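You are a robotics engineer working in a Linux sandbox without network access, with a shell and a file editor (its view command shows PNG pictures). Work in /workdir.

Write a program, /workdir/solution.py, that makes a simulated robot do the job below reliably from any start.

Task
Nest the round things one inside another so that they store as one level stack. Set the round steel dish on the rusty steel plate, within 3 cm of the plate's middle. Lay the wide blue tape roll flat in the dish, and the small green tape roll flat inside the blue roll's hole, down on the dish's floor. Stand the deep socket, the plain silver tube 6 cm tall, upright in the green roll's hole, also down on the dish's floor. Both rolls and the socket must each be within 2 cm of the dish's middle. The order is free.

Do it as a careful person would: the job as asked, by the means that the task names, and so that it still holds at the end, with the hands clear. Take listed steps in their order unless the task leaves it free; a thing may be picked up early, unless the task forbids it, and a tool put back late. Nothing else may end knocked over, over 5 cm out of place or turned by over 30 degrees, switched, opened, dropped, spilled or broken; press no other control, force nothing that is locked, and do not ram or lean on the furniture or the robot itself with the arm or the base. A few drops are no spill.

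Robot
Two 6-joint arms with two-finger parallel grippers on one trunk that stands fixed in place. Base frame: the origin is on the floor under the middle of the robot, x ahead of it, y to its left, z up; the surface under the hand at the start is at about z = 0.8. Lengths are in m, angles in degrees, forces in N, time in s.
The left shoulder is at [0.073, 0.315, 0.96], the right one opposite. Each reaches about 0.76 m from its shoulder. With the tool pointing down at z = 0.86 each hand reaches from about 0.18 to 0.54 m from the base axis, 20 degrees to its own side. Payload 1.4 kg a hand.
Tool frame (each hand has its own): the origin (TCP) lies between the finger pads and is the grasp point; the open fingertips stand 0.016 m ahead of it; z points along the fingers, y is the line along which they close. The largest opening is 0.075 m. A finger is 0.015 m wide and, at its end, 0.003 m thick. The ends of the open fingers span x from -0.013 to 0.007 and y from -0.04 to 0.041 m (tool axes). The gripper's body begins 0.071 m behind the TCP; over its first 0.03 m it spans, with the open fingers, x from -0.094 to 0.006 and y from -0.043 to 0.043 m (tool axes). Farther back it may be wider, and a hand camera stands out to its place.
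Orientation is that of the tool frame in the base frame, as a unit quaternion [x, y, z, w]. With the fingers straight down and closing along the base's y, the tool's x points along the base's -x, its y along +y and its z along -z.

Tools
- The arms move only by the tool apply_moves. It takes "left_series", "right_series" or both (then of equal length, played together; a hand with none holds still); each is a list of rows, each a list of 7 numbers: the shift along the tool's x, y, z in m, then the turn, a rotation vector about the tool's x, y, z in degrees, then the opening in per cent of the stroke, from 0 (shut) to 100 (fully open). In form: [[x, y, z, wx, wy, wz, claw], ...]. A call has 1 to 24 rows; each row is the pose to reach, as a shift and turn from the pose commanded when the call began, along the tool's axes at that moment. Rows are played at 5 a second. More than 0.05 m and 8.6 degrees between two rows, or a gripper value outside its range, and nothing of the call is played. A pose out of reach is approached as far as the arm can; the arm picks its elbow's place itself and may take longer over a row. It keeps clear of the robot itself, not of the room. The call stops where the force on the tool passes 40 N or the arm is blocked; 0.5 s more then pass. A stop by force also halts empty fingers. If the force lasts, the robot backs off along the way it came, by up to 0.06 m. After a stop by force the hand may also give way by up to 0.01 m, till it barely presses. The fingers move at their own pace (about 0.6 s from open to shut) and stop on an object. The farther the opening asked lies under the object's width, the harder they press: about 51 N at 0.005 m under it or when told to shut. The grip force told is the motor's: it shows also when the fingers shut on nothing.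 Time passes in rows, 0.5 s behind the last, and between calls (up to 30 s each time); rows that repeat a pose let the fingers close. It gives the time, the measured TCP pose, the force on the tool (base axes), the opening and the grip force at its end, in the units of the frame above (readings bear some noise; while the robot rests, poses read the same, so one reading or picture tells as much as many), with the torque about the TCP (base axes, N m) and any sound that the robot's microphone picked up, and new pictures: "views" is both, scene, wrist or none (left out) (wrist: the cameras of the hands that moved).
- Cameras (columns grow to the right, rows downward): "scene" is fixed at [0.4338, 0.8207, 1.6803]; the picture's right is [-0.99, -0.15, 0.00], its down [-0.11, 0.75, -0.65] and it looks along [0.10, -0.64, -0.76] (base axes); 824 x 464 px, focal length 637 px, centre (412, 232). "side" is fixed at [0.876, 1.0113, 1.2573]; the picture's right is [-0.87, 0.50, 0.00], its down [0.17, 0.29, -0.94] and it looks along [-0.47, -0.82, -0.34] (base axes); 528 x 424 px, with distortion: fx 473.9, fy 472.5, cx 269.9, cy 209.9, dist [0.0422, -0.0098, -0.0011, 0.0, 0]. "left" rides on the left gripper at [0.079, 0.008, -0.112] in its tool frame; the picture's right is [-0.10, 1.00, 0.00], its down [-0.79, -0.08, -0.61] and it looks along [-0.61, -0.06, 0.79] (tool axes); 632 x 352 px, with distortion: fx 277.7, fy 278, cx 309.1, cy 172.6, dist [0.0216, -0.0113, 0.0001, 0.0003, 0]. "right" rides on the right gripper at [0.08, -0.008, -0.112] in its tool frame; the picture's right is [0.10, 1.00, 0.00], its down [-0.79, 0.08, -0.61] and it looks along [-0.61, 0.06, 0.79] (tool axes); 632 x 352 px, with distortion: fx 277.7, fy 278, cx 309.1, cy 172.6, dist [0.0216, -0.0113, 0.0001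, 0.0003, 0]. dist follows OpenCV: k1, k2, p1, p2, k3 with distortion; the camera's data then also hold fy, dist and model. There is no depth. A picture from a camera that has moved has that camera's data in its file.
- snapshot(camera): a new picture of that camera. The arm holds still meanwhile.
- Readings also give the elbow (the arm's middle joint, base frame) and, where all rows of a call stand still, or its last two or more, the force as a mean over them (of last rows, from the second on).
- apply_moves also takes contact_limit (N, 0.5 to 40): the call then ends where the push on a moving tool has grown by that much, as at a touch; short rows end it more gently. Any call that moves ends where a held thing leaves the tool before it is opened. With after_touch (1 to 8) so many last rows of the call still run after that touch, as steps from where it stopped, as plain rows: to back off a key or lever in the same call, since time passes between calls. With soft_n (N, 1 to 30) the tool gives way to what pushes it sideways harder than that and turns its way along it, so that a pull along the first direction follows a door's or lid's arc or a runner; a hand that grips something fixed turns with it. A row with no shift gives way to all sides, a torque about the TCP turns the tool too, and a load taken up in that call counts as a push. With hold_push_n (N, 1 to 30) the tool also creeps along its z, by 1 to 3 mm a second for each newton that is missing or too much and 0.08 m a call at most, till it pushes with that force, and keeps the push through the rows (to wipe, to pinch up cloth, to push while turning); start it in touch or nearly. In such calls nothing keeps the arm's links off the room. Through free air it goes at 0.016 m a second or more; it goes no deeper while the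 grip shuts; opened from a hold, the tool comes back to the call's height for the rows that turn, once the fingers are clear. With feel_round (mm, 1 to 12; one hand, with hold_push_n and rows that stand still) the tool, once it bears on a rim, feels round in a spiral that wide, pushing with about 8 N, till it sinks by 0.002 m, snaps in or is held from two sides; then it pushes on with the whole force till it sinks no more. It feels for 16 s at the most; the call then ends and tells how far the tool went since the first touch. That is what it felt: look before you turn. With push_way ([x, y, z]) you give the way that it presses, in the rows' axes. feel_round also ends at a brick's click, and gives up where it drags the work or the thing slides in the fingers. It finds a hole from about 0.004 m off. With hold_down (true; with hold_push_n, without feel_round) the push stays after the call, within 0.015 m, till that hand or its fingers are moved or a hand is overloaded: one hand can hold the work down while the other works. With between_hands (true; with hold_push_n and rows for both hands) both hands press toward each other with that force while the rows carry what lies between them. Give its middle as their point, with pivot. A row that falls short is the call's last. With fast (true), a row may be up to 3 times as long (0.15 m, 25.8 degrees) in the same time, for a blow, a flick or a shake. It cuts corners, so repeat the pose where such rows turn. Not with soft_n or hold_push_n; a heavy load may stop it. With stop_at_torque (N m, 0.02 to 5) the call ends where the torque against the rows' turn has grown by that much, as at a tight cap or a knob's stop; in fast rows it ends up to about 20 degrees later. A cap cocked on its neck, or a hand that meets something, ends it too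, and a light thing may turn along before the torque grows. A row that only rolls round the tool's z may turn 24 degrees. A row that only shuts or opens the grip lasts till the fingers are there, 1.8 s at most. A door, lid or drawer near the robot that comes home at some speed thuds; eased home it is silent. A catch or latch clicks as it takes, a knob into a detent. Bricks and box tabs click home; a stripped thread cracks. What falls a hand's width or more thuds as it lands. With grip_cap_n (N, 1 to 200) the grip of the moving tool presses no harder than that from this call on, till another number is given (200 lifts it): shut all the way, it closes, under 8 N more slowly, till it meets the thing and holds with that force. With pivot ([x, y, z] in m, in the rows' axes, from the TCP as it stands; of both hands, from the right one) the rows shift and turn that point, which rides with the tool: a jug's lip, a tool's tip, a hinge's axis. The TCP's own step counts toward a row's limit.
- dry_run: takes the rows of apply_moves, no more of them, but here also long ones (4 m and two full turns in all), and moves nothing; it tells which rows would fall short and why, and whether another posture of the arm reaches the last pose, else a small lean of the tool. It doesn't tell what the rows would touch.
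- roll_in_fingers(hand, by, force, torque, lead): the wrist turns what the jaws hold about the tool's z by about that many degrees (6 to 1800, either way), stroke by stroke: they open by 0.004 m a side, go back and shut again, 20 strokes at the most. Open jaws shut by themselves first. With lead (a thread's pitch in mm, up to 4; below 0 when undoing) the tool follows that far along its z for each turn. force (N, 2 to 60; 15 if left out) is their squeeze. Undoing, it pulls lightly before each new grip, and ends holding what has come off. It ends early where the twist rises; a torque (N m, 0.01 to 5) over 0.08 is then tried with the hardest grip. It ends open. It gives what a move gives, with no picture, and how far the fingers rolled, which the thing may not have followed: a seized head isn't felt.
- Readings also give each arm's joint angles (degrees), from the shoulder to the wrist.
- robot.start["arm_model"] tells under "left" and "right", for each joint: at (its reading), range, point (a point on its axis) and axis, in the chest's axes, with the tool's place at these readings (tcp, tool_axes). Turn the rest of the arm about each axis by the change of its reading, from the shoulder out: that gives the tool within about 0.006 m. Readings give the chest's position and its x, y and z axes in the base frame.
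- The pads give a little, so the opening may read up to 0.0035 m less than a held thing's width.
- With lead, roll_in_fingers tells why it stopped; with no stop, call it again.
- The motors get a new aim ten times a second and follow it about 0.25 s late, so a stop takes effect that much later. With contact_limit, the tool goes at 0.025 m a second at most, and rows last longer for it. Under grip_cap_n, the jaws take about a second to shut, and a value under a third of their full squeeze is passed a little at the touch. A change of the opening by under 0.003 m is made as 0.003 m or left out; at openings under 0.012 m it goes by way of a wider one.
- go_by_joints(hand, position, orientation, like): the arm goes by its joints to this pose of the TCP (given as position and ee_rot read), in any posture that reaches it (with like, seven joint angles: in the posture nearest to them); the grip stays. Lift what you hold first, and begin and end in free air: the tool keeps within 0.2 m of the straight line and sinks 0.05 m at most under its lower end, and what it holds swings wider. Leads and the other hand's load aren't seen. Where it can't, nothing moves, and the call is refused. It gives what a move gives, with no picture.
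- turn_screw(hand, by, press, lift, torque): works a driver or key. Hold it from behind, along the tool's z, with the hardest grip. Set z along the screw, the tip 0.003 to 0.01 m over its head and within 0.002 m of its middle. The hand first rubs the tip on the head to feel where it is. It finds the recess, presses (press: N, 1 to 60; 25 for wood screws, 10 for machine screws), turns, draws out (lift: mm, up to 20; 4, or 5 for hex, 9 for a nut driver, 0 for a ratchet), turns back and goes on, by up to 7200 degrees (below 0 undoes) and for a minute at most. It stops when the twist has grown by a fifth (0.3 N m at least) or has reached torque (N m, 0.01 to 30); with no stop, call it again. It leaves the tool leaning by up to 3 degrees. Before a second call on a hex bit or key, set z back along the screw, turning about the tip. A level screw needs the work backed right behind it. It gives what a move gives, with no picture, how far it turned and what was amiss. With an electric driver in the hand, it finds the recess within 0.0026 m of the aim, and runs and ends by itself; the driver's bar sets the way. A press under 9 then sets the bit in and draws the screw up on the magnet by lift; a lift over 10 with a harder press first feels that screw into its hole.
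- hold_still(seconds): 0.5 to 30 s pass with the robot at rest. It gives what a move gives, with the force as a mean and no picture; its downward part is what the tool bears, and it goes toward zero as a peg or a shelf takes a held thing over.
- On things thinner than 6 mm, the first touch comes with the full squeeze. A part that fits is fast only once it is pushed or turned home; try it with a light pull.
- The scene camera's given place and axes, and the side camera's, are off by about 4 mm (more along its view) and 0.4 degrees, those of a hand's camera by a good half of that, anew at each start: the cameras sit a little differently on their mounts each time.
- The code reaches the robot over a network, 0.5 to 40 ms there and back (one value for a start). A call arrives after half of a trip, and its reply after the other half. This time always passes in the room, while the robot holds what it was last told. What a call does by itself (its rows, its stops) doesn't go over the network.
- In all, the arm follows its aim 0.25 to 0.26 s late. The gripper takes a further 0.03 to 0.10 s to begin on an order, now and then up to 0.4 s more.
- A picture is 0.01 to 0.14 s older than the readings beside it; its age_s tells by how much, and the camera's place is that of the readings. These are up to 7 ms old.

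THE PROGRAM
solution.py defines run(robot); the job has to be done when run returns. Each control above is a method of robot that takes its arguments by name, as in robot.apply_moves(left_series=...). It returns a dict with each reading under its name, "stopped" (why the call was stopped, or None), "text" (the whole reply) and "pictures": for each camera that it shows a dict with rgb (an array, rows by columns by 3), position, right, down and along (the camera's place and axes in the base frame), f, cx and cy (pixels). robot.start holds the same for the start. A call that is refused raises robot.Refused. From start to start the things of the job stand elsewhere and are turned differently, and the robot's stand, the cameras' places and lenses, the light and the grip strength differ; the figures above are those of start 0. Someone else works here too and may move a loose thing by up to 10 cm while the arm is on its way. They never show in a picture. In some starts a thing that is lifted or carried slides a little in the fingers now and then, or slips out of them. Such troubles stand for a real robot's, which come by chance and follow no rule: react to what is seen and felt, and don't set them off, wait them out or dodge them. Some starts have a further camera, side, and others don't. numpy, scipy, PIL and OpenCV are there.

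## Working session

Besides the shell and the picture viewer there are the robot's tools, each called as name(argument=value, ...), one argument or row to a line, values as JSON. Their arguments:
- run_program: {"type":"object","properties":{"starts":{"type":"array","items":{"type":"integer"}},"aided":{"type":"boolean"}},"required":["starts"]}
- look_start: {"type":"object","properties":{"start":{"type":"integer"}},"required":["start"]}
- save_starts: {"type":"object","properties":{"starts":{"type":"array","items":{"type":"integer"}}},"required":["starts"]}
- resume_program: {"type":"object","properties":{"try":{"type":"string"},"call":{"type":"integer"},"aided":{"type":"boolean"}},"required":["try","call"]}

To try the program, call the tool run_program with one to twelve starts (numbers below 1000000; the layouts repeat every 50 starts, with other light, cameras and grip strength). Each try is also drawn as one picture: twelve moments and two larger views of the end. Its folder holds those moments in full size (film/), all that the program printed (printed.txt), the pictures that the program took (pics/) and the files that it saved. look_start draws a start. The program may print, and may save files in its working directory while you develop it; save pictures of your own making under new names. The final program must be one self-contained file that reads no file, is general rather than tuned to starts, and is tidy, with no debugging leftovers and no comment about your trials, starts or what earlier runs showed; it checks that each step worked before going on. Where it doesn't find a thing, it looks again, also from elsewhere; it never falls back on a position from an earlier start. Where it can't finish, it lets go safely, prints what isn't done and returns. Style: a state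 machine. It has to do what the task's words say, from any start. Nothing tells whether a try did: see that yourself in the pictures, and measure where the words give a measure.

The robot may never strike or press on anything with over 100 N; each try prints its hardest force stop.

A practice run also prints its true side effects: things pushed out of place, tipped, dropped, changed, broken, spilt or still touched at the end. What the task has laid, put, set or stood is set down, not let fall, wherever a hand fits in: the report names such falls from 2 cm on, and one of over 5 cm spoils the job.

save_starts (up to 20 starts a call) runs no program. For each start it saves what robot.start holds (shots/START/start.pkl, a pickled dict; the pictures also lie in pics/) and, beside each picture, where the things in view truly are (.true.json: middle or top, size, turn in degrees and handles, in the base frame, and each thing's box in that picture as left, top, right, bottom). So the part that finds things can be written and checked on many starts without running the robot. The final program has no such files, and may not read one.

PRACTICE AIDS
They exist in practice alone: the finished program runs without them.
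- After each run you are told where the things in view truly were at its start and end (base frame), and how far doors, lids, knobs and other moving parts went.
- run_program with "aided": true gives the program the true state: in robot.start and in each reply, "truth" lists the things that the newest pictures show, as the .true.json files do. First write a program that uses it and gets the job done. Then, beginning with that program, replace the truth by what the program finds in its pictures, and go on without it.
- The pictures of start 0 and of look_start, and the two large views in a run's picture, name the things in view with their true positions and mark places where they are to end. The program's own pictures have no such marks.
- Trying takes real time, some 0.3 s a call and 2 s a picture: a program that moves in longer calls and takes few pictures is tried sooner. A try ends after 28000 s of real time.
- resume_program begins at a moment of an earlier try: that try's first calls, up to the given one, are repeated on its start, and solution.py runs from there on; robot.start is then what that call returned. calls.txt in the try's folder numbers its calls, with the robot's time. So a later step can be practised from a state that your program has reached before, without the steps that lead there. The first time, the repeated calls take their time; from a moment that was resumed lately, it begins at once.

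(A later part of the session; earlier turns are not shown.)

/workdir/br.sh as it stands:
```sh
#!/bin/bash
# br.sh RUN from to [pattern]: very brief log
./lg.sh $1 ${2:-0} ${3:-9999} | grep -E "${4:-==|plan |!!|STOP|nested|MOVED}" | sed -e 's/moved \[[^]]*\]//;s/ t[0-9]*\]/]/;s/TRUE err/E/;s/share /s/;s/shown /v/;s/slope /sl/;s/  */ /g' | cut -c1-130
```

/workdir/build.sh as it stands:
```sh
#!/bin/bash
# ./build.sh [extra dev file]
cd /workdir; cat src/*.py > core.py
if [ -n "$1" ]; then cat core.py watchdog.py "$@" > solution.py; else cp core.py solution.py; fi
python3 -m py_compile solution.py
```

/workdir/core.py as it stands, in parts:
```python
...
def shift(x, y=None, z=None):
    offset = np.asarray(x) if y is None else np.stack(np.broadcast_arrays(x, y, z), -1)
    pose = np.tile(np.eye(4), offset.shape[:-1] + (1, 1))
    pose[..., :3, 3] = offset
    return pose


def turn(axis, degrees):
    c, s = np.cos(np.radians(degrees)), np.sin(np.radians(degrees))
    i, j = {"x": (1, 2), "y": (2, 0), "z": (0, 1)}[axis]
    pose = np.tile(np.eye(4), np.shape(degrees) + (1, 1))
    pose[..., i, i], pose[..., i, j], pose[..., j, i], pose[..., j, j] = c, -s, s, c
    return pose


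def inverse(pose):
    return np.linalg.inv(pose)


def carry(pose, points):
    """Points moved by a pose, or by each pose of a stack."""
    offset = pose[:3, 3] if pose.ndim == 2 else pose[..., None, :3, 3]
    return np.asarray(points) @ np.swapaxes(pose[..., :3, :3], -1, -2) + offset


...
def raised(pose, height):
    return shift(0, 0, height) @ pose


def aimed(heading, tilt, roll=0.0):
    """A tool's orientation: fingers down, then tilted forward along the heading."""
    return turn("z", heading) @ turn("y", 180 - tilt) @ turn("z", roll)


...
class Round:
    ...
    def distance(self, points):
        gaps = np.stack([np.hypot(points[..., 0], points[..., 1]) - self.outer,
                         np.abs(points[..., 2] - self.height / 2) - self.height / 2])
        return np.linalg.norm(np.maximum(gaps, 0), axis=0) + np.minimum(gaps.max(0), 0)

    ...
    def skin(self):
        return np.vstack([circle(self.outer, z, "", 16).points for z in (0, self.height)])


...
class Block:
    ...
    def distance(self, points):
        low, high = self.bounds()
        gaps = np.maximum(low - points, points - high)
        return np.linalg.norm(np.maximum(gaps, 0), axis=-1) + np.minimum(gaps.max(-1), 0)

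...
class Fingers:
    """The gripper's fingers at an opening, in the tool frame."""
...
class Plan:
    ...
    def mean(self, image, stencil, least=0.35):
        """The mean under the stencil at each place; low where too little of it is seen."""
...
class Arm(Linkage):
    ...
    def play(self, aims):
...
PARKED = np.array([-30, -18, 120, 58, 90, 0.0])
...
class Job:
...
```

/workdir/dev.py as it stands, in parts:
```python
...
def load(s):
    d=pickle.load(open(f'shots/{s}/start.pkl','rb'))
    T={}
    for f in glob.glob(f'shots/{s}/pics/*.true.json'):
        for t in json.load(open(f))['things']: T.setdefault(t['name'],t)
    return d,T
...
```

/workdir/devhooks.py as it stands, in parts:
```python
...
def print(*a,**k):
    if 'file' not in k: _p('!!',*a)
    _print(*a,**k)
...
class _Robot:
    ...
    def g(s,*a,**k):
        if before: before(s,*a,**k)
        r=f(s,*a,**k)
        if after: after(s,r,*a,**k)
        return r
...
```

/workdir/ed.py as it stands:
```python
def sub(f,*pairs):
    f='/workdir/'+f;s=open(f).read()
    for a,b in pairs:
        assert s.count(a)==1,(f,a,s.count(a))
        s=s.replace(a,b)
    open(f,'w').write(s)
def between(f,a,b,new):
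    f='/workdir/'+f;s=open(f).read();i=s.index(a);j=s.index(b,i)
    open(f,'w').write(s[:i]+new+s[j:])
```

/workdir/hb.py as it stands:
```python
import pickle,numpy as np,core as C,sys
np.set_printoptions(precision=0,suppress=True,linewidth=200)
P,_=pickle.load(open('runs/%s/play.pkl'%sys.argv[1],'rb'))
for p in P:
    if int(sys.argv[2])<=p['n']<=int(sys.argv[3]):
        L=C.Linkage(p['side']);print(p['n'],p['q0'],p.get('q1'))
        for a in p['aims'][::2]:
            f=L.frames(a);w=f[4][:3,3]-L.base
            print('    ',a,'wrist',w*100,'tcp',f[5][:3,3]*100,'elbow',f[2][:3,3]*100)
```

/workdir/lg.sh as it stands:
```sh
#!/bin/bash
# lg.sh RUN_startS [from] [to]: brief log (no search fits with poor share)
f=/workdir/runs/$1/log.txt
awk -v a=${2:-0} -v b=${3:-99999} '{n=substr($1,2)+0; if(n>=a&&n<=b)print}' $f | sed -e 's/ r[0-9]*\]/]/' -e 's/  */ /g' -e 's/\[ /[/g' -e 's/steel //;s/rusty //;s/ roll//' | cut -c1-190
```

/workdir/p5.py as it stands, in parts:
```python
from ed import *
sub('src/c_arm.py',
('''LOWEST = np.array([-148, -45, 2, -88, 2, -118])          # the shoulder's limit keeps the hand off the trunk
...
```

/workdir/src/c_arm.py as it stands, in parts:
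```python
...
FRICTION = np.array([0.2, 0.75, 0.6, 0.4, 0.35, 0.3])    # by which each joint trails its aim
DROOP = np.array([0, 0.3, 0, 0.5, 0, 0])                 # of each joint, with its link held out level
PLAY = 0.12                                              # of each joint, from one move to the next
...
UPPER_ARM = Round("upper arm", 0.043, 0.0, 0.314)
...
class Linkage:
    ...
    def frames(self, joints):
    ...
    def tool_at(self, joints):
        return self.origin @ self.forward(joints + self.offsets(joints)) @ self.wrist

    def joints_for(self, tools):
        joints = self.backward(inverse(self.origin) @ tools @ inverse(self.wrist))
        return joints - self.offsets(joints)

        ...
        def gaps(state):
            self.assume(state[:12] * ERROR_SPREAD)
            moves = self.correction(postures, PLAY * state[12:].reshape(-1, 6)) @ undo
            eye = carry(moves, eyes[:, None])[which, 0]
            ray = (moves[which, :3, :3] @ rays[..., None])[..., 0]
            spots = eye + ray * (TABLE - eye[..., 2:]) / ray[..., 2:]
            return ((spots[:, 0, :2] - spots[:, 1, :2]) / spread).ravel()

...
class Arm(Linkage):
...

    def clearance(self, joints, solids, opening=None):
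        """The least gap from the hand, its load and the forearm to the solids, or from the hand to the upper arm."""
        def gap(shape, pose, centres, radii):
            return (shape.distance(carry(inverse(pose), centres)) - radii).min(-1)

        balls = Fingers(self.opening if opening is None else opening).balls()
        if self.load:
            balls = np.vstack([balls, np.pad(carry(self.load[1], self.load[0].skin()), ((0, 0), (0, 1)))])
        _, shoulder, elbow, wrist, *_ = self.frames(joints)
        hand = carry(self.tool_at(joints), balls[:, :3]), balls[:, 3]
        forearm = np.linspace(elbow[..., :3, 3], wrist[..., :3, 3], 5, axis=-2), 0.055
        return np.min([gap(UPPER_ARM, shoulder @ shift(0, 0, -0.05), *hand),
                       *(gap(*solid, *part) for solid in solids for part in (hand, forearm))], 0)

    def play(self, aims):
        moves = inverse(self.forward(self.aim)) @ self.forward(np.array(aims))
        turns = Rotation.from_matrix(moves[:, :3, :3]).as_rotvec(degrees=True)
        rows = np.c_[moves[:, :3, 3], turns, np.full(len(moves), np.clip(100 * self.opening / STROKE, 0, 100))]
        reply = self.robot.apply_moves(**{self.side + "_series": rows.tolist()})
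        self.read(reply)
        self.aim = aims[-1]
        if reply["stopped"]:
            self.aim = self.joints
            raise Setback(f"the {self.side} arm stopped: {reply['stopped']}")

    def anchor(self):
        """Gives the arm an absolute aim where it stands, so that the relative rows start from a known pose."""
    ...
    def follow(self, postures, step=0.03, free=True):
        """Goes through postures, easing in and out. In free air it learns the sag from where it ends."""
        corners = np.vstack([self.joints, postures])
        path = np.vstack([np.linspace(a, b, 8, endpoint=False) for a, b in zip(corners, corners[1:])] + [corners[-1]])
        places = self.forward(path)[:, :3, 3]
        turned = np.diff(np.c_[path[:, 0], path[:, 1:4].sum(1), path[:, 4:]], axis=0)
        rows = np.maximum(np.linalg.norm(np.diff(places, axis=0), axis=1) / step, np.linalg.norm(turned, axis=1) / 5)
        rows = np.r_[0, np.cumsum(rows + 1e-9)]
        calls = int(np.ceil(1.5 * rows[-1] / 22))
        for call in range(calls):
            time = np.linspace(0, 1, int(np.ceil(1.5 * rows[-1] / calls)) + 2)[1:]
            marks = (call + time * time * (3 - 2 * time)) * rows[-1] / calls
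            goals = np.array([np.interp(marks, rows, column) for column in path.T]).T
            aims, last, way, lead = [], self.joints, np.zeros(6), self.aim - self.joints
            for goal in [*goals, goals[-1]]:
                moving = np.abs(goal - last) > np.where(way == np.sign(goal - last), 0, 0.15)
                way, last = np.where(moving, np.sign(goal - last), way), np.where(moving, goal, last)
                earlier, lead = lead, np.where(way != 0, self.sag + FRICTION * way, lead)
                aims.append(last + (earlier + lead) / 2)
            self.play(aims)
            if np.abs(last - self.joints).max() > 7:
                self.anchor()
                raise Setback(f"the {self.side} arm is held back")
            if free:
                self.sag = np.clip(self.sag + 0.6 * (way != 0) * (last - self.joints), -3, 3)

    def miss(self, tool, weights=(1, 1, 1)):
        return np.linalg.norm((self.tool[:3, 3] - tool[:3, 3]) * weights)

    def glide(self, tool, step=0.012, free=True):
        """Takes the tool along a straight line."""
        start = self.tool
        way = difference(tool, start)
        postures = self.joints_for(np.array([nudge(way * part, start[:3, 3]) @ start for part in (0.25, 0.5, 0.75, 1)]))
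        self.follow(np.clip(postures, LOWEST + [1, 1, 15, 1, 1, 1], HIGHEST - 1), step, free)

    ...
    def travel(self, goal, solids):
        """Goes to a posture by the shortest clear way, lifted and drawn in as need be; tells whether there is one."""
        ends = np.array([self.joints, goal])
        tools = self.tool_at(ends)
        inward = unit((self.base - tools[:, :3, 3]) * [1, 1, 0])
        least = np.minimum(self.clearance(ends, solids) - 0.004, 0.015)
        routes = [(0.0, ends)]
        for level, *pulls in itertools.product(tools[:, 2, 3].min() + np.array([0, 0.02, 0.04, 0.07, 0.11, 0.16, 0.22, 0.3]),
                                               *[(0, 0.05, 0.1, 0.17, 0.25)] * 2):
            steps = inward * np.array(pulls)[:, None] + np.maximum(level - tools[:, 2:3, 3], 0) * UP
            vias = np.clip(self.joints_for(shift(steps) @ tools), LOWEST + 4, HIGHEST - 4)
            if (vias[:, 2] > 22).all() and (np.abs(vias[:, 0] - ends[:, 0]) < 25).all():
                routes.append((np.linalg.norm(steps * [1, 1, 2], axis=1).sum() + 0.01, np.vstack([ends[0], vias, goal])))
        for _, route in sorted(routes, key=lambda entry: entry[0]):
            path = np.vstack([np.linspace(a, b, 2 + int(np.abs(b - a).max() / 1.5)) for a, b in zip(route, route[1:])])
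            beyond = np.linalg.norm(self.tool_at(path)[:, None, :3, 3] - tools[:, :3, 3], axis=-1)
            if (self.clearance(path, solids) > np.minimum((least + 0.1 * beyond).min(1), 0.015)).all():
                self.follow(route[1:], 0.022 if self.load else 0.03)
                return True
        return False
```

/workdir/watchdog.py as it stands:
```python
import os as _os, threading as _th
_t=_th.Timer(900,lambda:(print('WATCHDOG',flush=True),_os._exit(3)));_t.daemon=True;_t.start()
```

```bash
cd /workdir && ./br.sh 019_start118 160 196 'socket|settled' | grep -v "s0\.[0-4]" | head -40; python3 hb.py 019_start60 7 9 | cut -c1-110; python3 - <<'EOF'
import pickle,numpy as np
np.set_printoptions(precision=1,suppress=True,linewidth=200)
P,_=pickle.load(open('/workdir/runs/019_start121/play.pkl','rb'))
for p in P:
    if 95<=p['n']<=108: print(p['n'],len(p['aims']),'q0',p['q0'],'aim',p['aims'][-1],'q1',p['q1'],'sag',p['sag'])
EOF
```

```text
[161] settled [712.1 115.4 1026.5] err [-0.1 1.2 0.4 0.3 0.1 0.1]
[164] settled [692.1 115.4 1086.5] err [-0.6 0.9 -5.4 0.1 0.8 0.1]
[165] hand socket [165] at [694.9 115.6 1018.7] sl1.2 s0.93 v0.42 E [-0.5 0.4 0.7] 0
[165] == PLACE socket
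[167] settled [429.8 349. 907.2] err [0.4 0. -1. -0.1 0.4 -0.1]
[168] hand socket [168] at [435.7 350.3 843.8] sl0.1 s0.88 v0.44 E [-1.2 0.4 -0.2] 1
[169] settled [429. 348.6 892.4] err [-1.1 0. -2.6 -0.1 0.3 0.1]
[170] hand socket [170] at [433.2 349.4 827.5] sl0.4 s0.92 v0.44 E [-1.7 -0.4 -0.5] 1
[171] settled [429. 348.9 867.3] err [-0.2 -0.6 -0. -0. 0.2 -0.1]
[173] hand socket [173] at [437.6 350.1 799.5] sl1.0 s0.78 v0.42 E [-1.9 -0. -0.5] 2
[173] wide socket [173] at [437.5 350.1 799.5] sl1.1 s0.78 v0.42 E [-2. -0. -0.5] 2
[176] settled [431.1 348.8 906.9] err [1.1 -0.2 3.1 0. -0.4 -0. ]
[176] == CHECK socket
[179] == CHOOSE socket
[179] == PLAN socket
[181] fit socket [181] at [439.2 351.3 799.2] sl0.2 s0.73 v0.94 E [-0.7 1.3 -0.8] 0
[181] fit socket [181] at [439.1 351.3 799.3] sl0.2 s0.72 v0.94 E [-0.8 1.2 -0.7] 0
[183] fit socket [183] at [440.2 349.1 799.1] sl0.1 s0.74 v0.94 E [0.2 -0.9 -0.9] 0
[183] fit socket [183] at [440.2 349.1 799.2] sl0.1 s0.73 v0.94 E [0.1 -0.9 -0.8] 0
[186] fit socket [185] at [433.8 348.6 799.9] sl0.2 s0.90 v0.94 E [-6.3 -1.4 -0.1] 0
[186] fit socket [185] at [505.1 13.6 812. ] sl0.0 s0.50 v0.79 E [65.1 -336.4 12. ] 0
[186] fit socket [185] at [504.5 25.4 826.7] sl0.0 s0.56 v0.80 E [64.5 -324.6 26.7] 0
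[188] fit socket [188] at [439.5 349.3 798.9] sl0.2 s0.75 v0.94 E [-0.4 -0.7 -1.1] 0
[188] fit socket [188] at [439.5 349.3 798.9] sl0.2 s0.74 v0.94 E [-0.4 -0.7 -1.1] 0
[190] fit socket [190] at [439.8 349.3 799.5] sl0.2 s0.80 v0.94 E [-0.2 -0.8 -0.5] 0
[190] == GRASP socket
[192] fit socket [192] at [439.9 352. 798.8] sl0.7 s0.73 v0.94 E [0.3 1.9 -1.2] 0
[192] fit socket [192] at [439.9 352. 798.8] sl0.7 s0.71 v0.94 E [0.2 1.9 -1.2] 0
[192] == CHOOSE socket
[192] == PLAN socket
[194] fit socket [194] at [439.3 351.3 798.5] sl0.2 s0.77 v0.94 E [-0.6 1.2 -1.5] 0
[194] == GRASP socket
[196] fit socket [196] at [440. 350.3 798.4] sl0.7 s0.70 v0.94 E [0.4 0.2 -1.6] 0
[196] fit socket [196] at [440. 350.3 798.4] sl0.7 s0.71 v0.94 E [0.4 0.2 -1.6] 0
[196] == CHOOSE socket
[196] == PLAN socket
7 [-30. -18. 120.  57.  90.  -0.] [  4. -29. 134.  55.  96.  16.]
     [-29. -19. 121.  58.  90.   0.] wrist [ 18. -10.  19.] tcp [ 26. -41.  98.] elbow [  0. -27. 121.]
     [-25. -20. 123.  57.  91.   2.] wrist [19. -9. 19.] tcp [ 26. -40.  97.] elbow [ -0. -27. 121.]
     [-19. -22. 125.  57.  92.   6.] wrist [19. -6. 18.] tcp [ 26. -37.  97.] elbow [ -2. -27. 120.]
     [-11. -25. 128.  56.  94.   9.] wrist [18. -4. 17.] tcp [ 26. -34.  96.] elbow [ -3. -28. 120.]
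     [ -4. -27. 131.  56.  95.  13.] wrist [18. -1. 16.] tcp [ 26. -32.  95.] elbow [ -4. -29. 120.]
     [  2. -28. 133.  55.  96.  16.] wrist [17.  1. 16.] tcp [ 25. -30.  95.] elbow [ -5. -30. 119.]
     [  4. -29. 134.  55.  97.  17.] wrist [17.  1. 16.] tcp [ 25. -29.  94.] elbow [ -5. -31. 119.]
8 [  4. -29. 134.  55.  96.  16.] [ 28. -36. 143.  54. 101.  28.]
     [  5. -29. 134.  55.  97.  17.] wrist [17.  1. 16.] tcp [ 25. -29.  94.] elbow [ -5. -31. 119.]
     [  9. -30. 136.  55.  97.  19.] wrist [16.  2. 15.] tcp [ 24. -28.  94.] elbow [ -5. -32. 119.]
     [ 15. -32. 138.  54.  99.  22.] wrist [15.  4. 14.] tcp [ 23. -26.  93.] elbow [ -6. -33. 118.]
     [ 23. -34. 141.  54. 100.  26.] wrist [14.  6. 13.] tcp [ 22. -25.  92.] elbow [ -6. -35. 118.]
     [ 30. -37. 144.  53. 101.  29.] wrist [12.  7. 13.] tcp [ 20. -23.  91.] elbow [ -6. -37. 117.]
     [ 29. -26. 138.  48. 101.  28.] wrist [16.  9. 13.] tcp [ 24. -21.  92.] elbow [ -2. -35. 120.]
     [ 29. -22. 137.  46. 100.  28.] wrist [17.  9. 13.] tcp [ 25. -21.  92.] elbow [ -1. -34. 121.]
95 15 q0 [  4.8  58.6  44.7  36.2  99.1 -30.1] aim [ 2.3 62.7 41.4 30.8 98.2 10.4] q1 [ 2.6 61.7 42.2 30.7 98.6 10. ] sag [-0.  -0.4  0.8 -0.1  0.2 -0.1]
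97 5 q0 [ 2.6 61.7 42.2 30.7 98.6 10. ] aim [ 2.3 64.7 43.5 28.2 98.1 10.7] q1 [ 2.5 64.3 43.4 28.4 98.2 10.4] sag [-0.1 -0.   0.2  0.3  0.1  0. ]
98 4 q0 [ 2.5 64.3 43.4 28.4 98.2 10.4] aim [ 2.3 63.  41.8 28.2 98.9 10.7] q1 [ 2.5 63.7 41.3 28.7 98.5 10.5] sag [-0.1 -0.2 -0.2  0.3  0.2  0. ]
99 4 q0 [ 2.5 63.7 41.3 28.7 98.5 10.5] aim [ 2.3 64.7 43.8 28.2 98.9 10. ] q1 [ 2.4 64.5 44.1 28.1 98.9 10.2] sag [-0.1 -0.   0.6  0.3  0.1  0. ]
100 5 q0 [ 2.4 64.5 44.1 28.1 98.9 10.2] aim [ 2.3 62.9 41.7 29.2 98.2 10. ] q1 [ 2.4 63.6 42.  28.9 98.4 10.2] sag [-0.1 -0.3 -0.3  0.4  0.1  0.1]
101 3 q0 [ 2.4 63.6 42.  28.9 98.4 10.2] aim [ 2.3 64.7 43.3 28.  98.2 10. ] q1 [ 2.4 64.4 44.  27.4 98.3 10.2] sag [-0.1 -0.1  0.   0.1  0.1  0.1]
102 4 q0 [ 2.4 64.4 44.  27.4 98.3 10.2] aim [ 2.3 65.5 46.  23.9 98.2 10. ] q1 [ 2.5 64.9 45.8 24.6 98.3 10.2] sag [-0.1 -0.3 -0.8  0.6  0.1  0.1]
103 3 q0 [ 2.5 64.9 45.8 24.6 98.3 10.2] aim [ 2.3 65.5 46.3 23.4 98.2 10. ] q1 [ 2.4 65.1 46.6 23.6 98.3 10.2] sag [-0.1 -0.2 -0.5  0.1  0.1  0.1]
104 3 q0 [ 2.4 65.1 46.6 23.6 98.3 10.2] aim [ 2.3 65.5 44.9 23.4 98.2 10.7] q1 [ 2.4 64.8 45.2 23.4 98.3 10.5] sag [-0.1 -0.2 -0.7  0.1  0.1  0.1]
105 4 q0 [ 2.4 64.8 45.2 23.4 98.3 10.5] aim [ 2.3 65.5 46.8 24.2 98.2 10. ] q1 [ 2.5 65.5 45.9 24.2 98.2 10.5] sag [-0.1 -0.2 -0.1  0.1  0.1 -0. ]
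106 3 q0 [ 2.5 65.5 45.9 24.2 98.2 10.5] aim [ 2.3 63.8 47.  23.1 98.9  9.9] q1 [ 2.4 65.1 46.5 23.8 98.6 10.2] sag [-0.1 -0.5  0.1 -0.2  0.1 -0.1]
107 3 q0 [ 2.4 65.1 46.5 23.8 98.6 10.2] aim [ 2.3 63.8 45.6 23.1 98.1  9.9] q1 [ 2.4 64.3 45.9 23.6 98.  10.1] sag [-0.1 -0.5 -0.  -0.2  0.  -0. ]
108 3 q0 [ 2.4 64.3 45.9 23.6 98.  10.1] aim [ 2.3 63.8 45.6 23.1 98.1  9.9] q1 [ 2.3 64.4 45.9 23.6 98.1 10.1] sag [-0.1 -0.5  0.2 -0.2  0.2 -0. ]
```

```bash
cd /workdir && cat > lag.py <<'EOF'
import pickle,glob,numpy as np
np.set_printoptions(precision=2,suppress=True,linewidth=200)
R=[]
for f in sorted(glob.glob('runs/01[679]*/play.pkl')):
    P,_=pickle.load(open(f,'rb'));rows=[]
    for p in P:
        if 'q1' not in p or p['load']: continue
        A=np.vstack([p['a0'],p['aims']]);d=p['q1']-p['q0'];mono=(np.diff(A,axis=0)*np.sign(d)>-.02).all(0)
        rows.append(np.r_[d,p['aims'][-1]-p['q1'],mono,p['q1']])
    rows=np.array(rows);R.append(rows);o=[]
    for j in (1,2,3):
        d,lag,m=rows[:,j],rows[:,6+j],rows[:,12+j]>0
        for lo,hi in ((.3,3),(3,99)):
            k=m&(abs(d)>lo)&(abs(d)<hi)
            o.append('%5.2f'%((np.median(lag[k&(d>0)])-np.median(lag[k&(d<0)]))/2) if (k&(d>0)).any() and (k&(d<0)).any() else '  -  ')
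        o.append('|')
    print(f[5:-9].ljust(13),*o)
R=np.vstack(R)
for j in range(6):
    d,lag,m=R[:,j],R[:,6+j],R[:,12+j]>0
    print('J%d'%(j+1),end=' ')
    for lo,hi in ((.15,.5),(.5,1),(1,2),(2,4),(4,10),(10,99)):
        k=m&(abs(d)>lo)&(abs(d)<hi);print('%.2f±%.2f(%d)'%(np.mean((lag*np.sign(d))[k]),np.std((lag*np.sign(d))[k]),k.sum()),end='  ')
    print()
for lo,hi in ((0,50),(50,70),(70,100),(100,150)):
    k=(R[:,14]>0)&(abs(R[:,2])>.3)&(abs(R[:,2])<4)&(R[:,20]>lo)&(R[:,20]<hi);x=(R[:,8]*np.sign(R[:,2]))[k]
    k2=(R[:,13]>0)&(abs(R[:,1])>.3)&(abs(R[:,1])<4)&(R[:,20]>lo)&(R[:,20]<hi);y=(R[:,7]*np.sign(R[:,1]))[k2]
    print('J3 at',lo,hi,'small moves: J3 lag %.2f±%.2f(%d) J2 lag %.2f±%.2f'%(x.mean(),x.std(),len(x),y.mean(),y.std()))
EOF
python3 lag.py
```

```text
016_start16    0.65  0.66 |  0.45  0.41 |  0.16  0.29 |
016_start52    0.65  0.69 |  0.29  0.48 |  0.09  0.28 |
016_start56    0.72  0.58 |  0.20  0.41 |  0.13  0.38 |
016_start62    0.59  0.60 |  0.26  0.48 |  0.07  0.32 |
016_start69    0.60  0.55 |  0.27  0.40 |  0.07  0.26 |
016_start70    0.69  0.66 |  0.25  0.46 |  0.05  0.31 |
016_start76    0.75  0.60 |  0.28  0.36 |  0.10  0.24 |
016_start88    0.76  0.61 |  0.43  0.34 |  0.11  0.28 |
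017_start53    0.58  0.61 |  0.29  0.40 |  0.05  0.34 |
017_start60     -    0.19 |   -    0.30 |  4.15   -   |
017_start67    0.59  0.66 |  0.32  0.42 |  0.10  0.31 |
017_start69    0.73  0.60 |  0.20  0.39 |  0.03  0.24 |
017_start81    0.59  0.58 |  0.25  0.44 |  0.17  0.31 |
019_start104   0.68  0.73 |  0.19  0.51 | -0.05  0.37 |
019_start107   0.53  0.60 |  0.24  0.31 |  0.09  0.29 |
019_start108   0.65  0.58 |  0.27  0.38 | -0.01  0.42 |
019_start111   0.57  0.50 |  0.31  0.35 |  0.15  0.28 |
019_start114   0.67  0.65 |  0.32  0.31 |  0.04  0.26 |
019_start115   0.59  0.60 |  0.24  0.36 |  0.16  0.26 |
019_start118   0.61  0.59 |  0.37  0.40 |  0.02  0.32 |
019_start121   0.59  0.68 |  0.29  0.40 |  0.06  0.31 |
019_start127   0.70  0.55 |  0.31  0.44 |  0.11  0.32 |
019_start60    0.64  0.54 |  0.33  0.35 |  0.12  0.36 |
J1 0.44±3.35(220)  0.21±0.10(52)  0.21±0.10(89)  0.22±0.08(139)  0.69±3.34(301)  0.22±0.13(916)  
J2 0.58±0.35(214)  0.59±0.30(154)  0.60±0.22(171)  0.63±0.26(273)  0.68±0.24(344)  0.56±0.27(771)  
J3 0.31±0.59(103)  0.29±0.32(149)  0.22±0.41(217)  0.30±0.40(273)  0.33±0.44(343)  0.41±0.36(974)  
J4 0.14±0.30(207)  0.07±0.35(153)  0.13±0.88(180)  0.24±0.83(259)  0.30±0.33(601)  0.35±0.28(620)  
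J5 0.17±0.23(452)  0.10±0.24(309)  0.06±0.40(142)  0.40±0.92(146)  0.28±0.14(357)  0.37±0.16(312)  
J6 0.07±1.68(358)  0.09±0.20(163)  0.23±0.24(66)  0.23±0.18(56)  0.45±2.29(183)  0.35±0.17(1017)  
J3 at 0 50 small moves: J3 lag 0.16±0.63(156) J2 lag 0.56±0.37
J3 at 50 70 small moves: J3 lag 0.21±0.44(199) J2 lag 0.65±0.28
J3 at 70 100 small moves: J3 lag 0.37±0.28(104) J2 lag 0.67±0.23
J3 at 100 150 small moves: J3 lag 0.34±0.23(234) J2 lag 0.53±0.20
```

```bash
cd /workdir && cat > p6.py <<'EOF'
from ed import *
between('src/c_arm.py','    def clearance(self','    def play(','''    def gaps(self, joints, solids, opening=None):
        """The gap from the hand to the upper arm, and from the hand, its load and the forearm to each solid."""
        def gap(shape, pose, centres, radii):
            return (shape.distance(carry(inverse(pose), centres)) - radii).min(-1)

        balls = Fingers(self.opening if opening is None else opening).balls()
        if self.load:
            balls = np.vstack([balls, np.pad(carry(self.load[1], self.load[0].skin()), ((0, 0), (0, 1)))])
        _, shoulder, elbow, wrist, *_ = self.frames(joints)
        hand = carry(self.tool_at(joints), balls[:, :3]), balls[:, 3]
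        forearm = np.linspace(elbow[..., :3, 3], wrist[..., :3, 3], 5, axis=-2), 0.055
        return np.array([gap(UPPER_ARM, shoulder @ shift(0, 0, -0.05), *hand),
                         *(np.minimum(gap(*solid, *hand), gap(*solid, *forearm)) for solid in solids)])

    def clearance(self, joints, solids, opening=None):
        return self.gaps(joints, solids, opening).min(0)

''')
sub('src/c_arm.py',
('least = np.minimum(self.clearance(ends, solids) - 0.004, 0.015)','least = self.gaps(ends, solids)[:, None] - 0.004'),
('(self.clearance(path, solids) > np.minimum((least + 0.1 * beyond).min(1), 0.015)).all()','(self.gaps(path, solids) > np.minimum((least + 0.1 * beyond).min(-1), 0.015)).all()'),
('self.sag + 0.6 * (way != 0)','self.sag + LEARNING * (way != 0)'),
('DROOP = np.array','LEARNING = 0.6                                           # the part of a miss that is put down to sag\nDROOP = np.array'))
EOF
python3 p6.py; cat > x_settle.py <<'EOF'

def run(robot):
    global FRICTION,LEARNING
    j=Job(robot);arm=j.arms[0];arm.anchor();arm.follow([np.r_[arm.joints[0],PARKED[1:]],PARKED]);rng=np.random.default_rng(1)
    sets=[([.2,.75,.6,.4,.35,.3],.6),([.2,.62,.33,.22,.2,.22],.5),([.2,.62,.33,.22,.2,.22],.25),([.2,.6,.22,.1,.12,.15],.4),([.2,.68,.45,.25,.22,.22],.3)];res={}
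    for r,tilt in ((.65,40),(.62,35),(.56,30),(.42,15),(.64,40),(.5,20)):
        for k,(f,l) in enumerate(sets):
            FRICTION,LEARNING=np.array(f),l;h=rng.uniform(3,8)
            T=shift(arm.base*[1,1,0]+[0,0,.875])@turn('z',h)@shift(r-(.015 if r>.6 else 0),0,0)@aimed(0,tilt)
            arm.follow([arm.joints_for(shift(-.04,0,.04)@T)]);arm.sag=np.zeros(6);arm.follow([arm.joints_for(shift(-.005,.003,.022)@T)])
            for tool in (T,raised(T,-.025)):
                e=[]
                for _ in range(6):
                    arm.glide(tool);e.append((arm.tool-tool)[:3,3]*1000)
                    if arm.miss(tool,(1,1,.5))<.0015: break
                res.setdefault((k,r>.6),[]).append((len(e),np.linalg.norm(e[-1]),np.abs(np.array(e)[:,2]).max(),np.linalg.norm(e[0])))
    for k in sorted(res): a=np.array(res[k]);print(k,'glides %.1f final %.1f worst z %.1f first %.1f'%tuple(a.mean(0)),'max final %.1f z %.1f'%tuple(a.max(0)[1:3]))
EOF
./build.sh x_settle.py; python3 - <<'EOF'
import sys;sys.path.insert(0,'/workdir')
from dev import *
for s in range(40):
    d,T=load(s);g=T['insulating tape']['centre'];di=T['steel parts dish']['centre']
    if g[1]<.24 and di[1]<.24: print(s,g,di,end='; ')
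EOF
```

```text
11 [0.688, 0.182, 0.809] [0.394, 0.192, 0.821]; 15 [0.682, 0.161, 0.809] [0.454, 0.203, 0.821]; 36 [0.667, 0.191, 0.809] [0.484, 0.236, 0.821]; 37 [0.719, 0.179, 0.809] [0.515, 0.238, 0.821]; 
```

run_program(
  starts=[111,115],
  aided=true,
)

```text
start 111: the program ran to its end; ended at 327 s after 226 calls; force stops 0; side effects: none; picture: runs/020_start111/film.png
truly, at the start (base frame, m): steel parts dish middle [0.394, 0.192, 0.821], turned -127.0 degrees; steel plate middle [0.343, -0.011, 0.806], turned -88.0 degrees; masking tape middle [0.448, -0.184, 0.812], turned -4.0 degrees; insulating tape middle [0.688, 0.182, 0.809], turned 0.0 degrees; deep socket middle [0.668, 0.065, 0.994], turned -90.0 degrees; drift punch middle [0.625, -0.178, 0.976], turned -70.0 degrees; red pail middle [0.624, -0.45, 0.98], turned -90.0 degrees; ball bearing race middle [0.61, -0.118, 0.97], turned -90.0 degrees; rusty 11 mm combination wrench middle [0.603, 0.002, 0.968], turned -88.0 degrees; 3/8 in combination wrench middle [0.62, 0.001, 0.975], turned -76.0 degrees; 10 mm combination wrench middle [0.635, 0.011, 0.968], turned -94.0 degrees; rusty 11 mm combination wrench middle [0.668, -0.195, 0.968], turned -2.0 degrees; 9 mm combination wrench middle [0.663, -0.165, 0.968], turned -10.0 degrees; rivet tin middle [0.67, 0.0, 0.982], turned -82.0 degrees; steel tool case middle [0.667, -0.068, 0.881], turned -90.0 degrees; spark plug box middle [0.707, -0.179, 0.986], turned -60.0 degrees
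truly, at the end (base frame, m): steel parts dish middle [0.487, 0.194, 0.821], turned -124.0 degrees; steel plate middle [0.343, -0.011, 0.806], turned -88.0 degrees; masking tape middle [0.448, -0.184, 0.812], turned -4.0 degrees; insulating tape middle [0.688, 0.182, 0.809], turned 0.0 degrees; deep socket middle [0.668, 0.065, 0.994], turned -90.0 degrees; oily plank middle [0.77, 0.59, 0.82], turned -91.0 degrees; drift punch middle [0.625, -0.178, 0.976], turned -70.0 degrees; red pail middle [0.624, -0.45, 0.98], turned -90.0 degrees; ball bearing race middle [0.61, -0.118, 0.97], turned -90.0 degrees; 10 mm combination wrench middle [0.635, 0.011, 0.968], turned -94.0 degrees; rusty 11 mm combination wrench middle [0.603, 0.002, 0.968], turned -88.0 degrees; rusty 11 mm combination wrench middle [0.668, -0.195, 0.968], turned -2.0 degrees; 3/8 in combination wrench middle [0.62, 0.001, 0.975], turned -76.0 degrees; 9 mm combination wrench middle [0.663, -0.165, 0.968], turned -10.0 degrees; rivet tin middle [0.67, 0.0, 0.982], turned -82.0 degrees; steel tool case middle [0.667, -0.068, 0.881], turned -90.0 degrees
truly, parts that move: steel case lid turns from 0 (shut) to 100 (open) degrees: -0 at the start, -0 to -0 on the way, -0 at the end
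(0, False) glides 2.0 final 1.5 worst z 2.0 first 2.4 max final 1.9 z 5.8
(0, True) glides 3.8 final 3.4 worst z 6.6 first 6.1 max final 6.7 z 13.5
(1, False) glides 1.2 final 1.5 worst z 1.2 first 1.7 max final 2.1 z 1.9
(1, True) glides 3.5 final 4.9 worst z 5.2 first 4.2 max final 10.4 z 13.9
(2, False) glides 2.7 final 1.5 worst z 1.0 first 1.3 max final 2.3 z 2.1
(2, True) glides 3.3 final 3.3 worst z 4.0 first 3.7 max final 8.0 z 7.9
(3, False) glides 2.0 final 1.6 worst z 2.0 first 2.1 max final 2.2 z 4.0
(3, True) glides 3.3 final 4.0 worst z 4.0 first 4.4 max final 9.4 z 10.2
(4, False) glides 1.0 final 1.3 worst z 0.5 first 1.3 max final 1.5 z 0.8
(4, True) glides 4.5 final 4.0 worst z 5.4 first 5.1 max final 9.5 z 8.9

start 115: the program ran to its end; ended at 326 s after 228 calls; force stops 0; side effects: none; picture: runs/020_start115/film.png
truly, at the start (base frame, m): steel parts dish middle [0.454, 0.203, 0.821], turned -25.0 degrees; steel plate middle [0.377, -0.027, 0.806], turned -97.0 degrees; masking tape middle [0.371, -0.234, 0.812], turned 32.0 degrees; insulating tape middle [0.682, 0.161, 0.809], turned 9.0 degrees; deep socket middle [0.668, 0.065, 0.994], turned -90.0 degrees; drift punch middle [0.625, -0.178, 0.976], turned -70.0 degrees; red pail middle [0.624, -0.45, 0.98], turned -90.0 degrees; ball bearing race middle [0.61, -0.118, 0.97], turned -90.0 degrees; rusty 11 mm combination wrench middle [0.603, 0.002, 0.968], turned -88.0 degrees; 3/8 in combination wrench middle [0.62, 0.001, 0.975], turned -76.0 degrees; 10 mm combination wrench middle [0.635, 0.011, 0.968], turned -94.0 degrees; rusty 11 mm combination wrench middle [0.668, -0.195, 0.968], turned -2.0 degrees; 9 mm combination wrench middle [0.663,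 -0.165, 0.968], turned -10.0 degrees; pail handle middle [0.578, -0.581, 1.023], turned to -0.0 degrees (shut 0.0, open 237.0); rivet tin middle [0.67, 0.0, 0.982], turned -82.0 degrees; spark plug box middle [0.707, -0.179, 0.986], turned -60.0 degrees
truly, at the end (base frame, m): steel parts dish middle [0.454, 0.203, 0.821], turned -25.0 degrees; steel plate middle [0.377, -0.027, 0.806], turned -97.0 degrees; masking tape middle [0.371, -0.234, 0.812], turned 32.0 degrees; insulating tape middle [0.682, 0.161, 0.809], turned 9.0 degrees; deep socket middle [0.668, 0.065, 0.994], turned -90.0 degrees; oily plank middle [0.77, 0.59, 0.82], turned -91.0 degrees; drift punch middle [0.625, -0.178, 0.976], turned -70.0 degrees; red pail middle [0.624, -0.45, 0.98], turned -90.0 degrees; ball bearing race middle [0.61, -0.118, 0.97], turned -90.0 degrees; rusty 11 mm combination wrench middle [0.668, -0.195, 0.968], turned -2.0 degrees; 10 mm combination wrench middle [0.635, 0.011, 0.968], turned -94.0 degrees; rusty 11 mm combination wrench middle [0.603, 0.002, 0.968], turned -88.0 degrees; 9 mm combination wrench middle [0.663, -0.165, 0.968], turned -10.0 degrees; 3/8 in combination wrench middle [0.62, 0.001, 0.975], turned -76.0 degrees; rivet tin middle [0.67, 0.0, 0.982], turned -82.0 degrees; pail handle middle [0.578, -0.581, 1.023], turned to -0.0 degrees (shut 0.0, open 237.0)
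truly, parts that move: pail handle turns from 0 (shut) to 237 (open) degrees: -0 at the start, -0 to -0 on the way, -0 at the end; steel case lid turns from 0 (shut) to 100 (open) degrees: -0 at the start, -0 to -0 on the way, -0 at the end
(0, False) glides 2.2 final 1.5 worst z 1.6 first 1.7 max final 2.7 z 4.5
(0, True) glides 3.2 final 2.3 worst z 3.8 first 4.3 max final 4.7 z 6.8
(1, False) glides 1.3 final 1.8 worst z 1.7 first 2.1 max final 2.4 z 2.7
(1, True) glides 4.2 final 3.7 worst z 5.5 first 4.3 max final 11.6 z 11.9
(2, False) glides 1.7 final 1.2 worst z 1.4 first 1.7 max final 1.7 z 2.9
(2, True) glides 4.2 final 3.2 worst z 4.9 first 3.5 max final 6.1 z 10.1
(3, False) glides 2.3 final 1.8 worst z 1.7 first 1.6 max final 3.7 z 3.5
(3, True) glides 3.3 final 5.2 worst z 6.3 first 6.6 max final 11.9 z 11.6
(4, False) glides 1.2 final 1.1 worst z 0.7 first 1.2 max final 1.6 z 1.1
(4, True) glides 4.2 final 4.3 worst z 4.6 first 4.8 max final 11.5 z 10.6
```

```bash
cd /workdir && ls && wc -l src/*.py && cat build.sh
```

```text
__pycache__
br.sh
build.sh
cal1.py
cal2.py
cal3.py
core.py
cs1.py
cs10.py
cs11.py
cs12.py
cs13.py
cs14.py
cs15.py
cs16.py
cs2.py
cs3.py
cs4.py
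cs5.py
cs6.py
cs7.py
cs8.py
cs9.py
dev.py
devhooks.py
e1.py
e2.py
ed.py
explib.py
fitk.py
fv.py
hb.py
inj_data.py
inj_fall.py
kin.py
lag.py
lg.sh
log.pkl
ly.py
ly2.py
ly3.py
ly4.py
ly5.py
mock.py
mont.py
p1.py
p2.py
p3.py
p4.py
p5.py
p6.py
parse4.py
pics
rf.py
rf2.py
rf3.py
rf4.py
rf5.py
runs
sc.py
sc2.py
shots
solution.py
src
src_ctx2
src_ctx5
st.py
start0
t1.py
t2.py
t3.py
t4.py
t5.py
t6.py
t7.py
t8.py
tab.py
tp.py
tp2.py
tp3.py
v
watchdog.py
x_caldata.py
x_probe.py
x_settle.py
zh.py
zs.py
  276 src/a_geo.py
  360 src/b_vision.py
  264 src/c_arm.py
   81 src/d_plan.py
  232 src/e_scene.py
  520 src/f_job.py
 1733 total
#!/bin/bash
# ./build.sh [extra dev file]
cd /workdir; cat src/*.py > core.py
if [ -n "$1" ]; then cat core.py watchdog.py "$@" > solution.py; else cp core.py solution.py; fi
python3 -m py_compile solution.py
```

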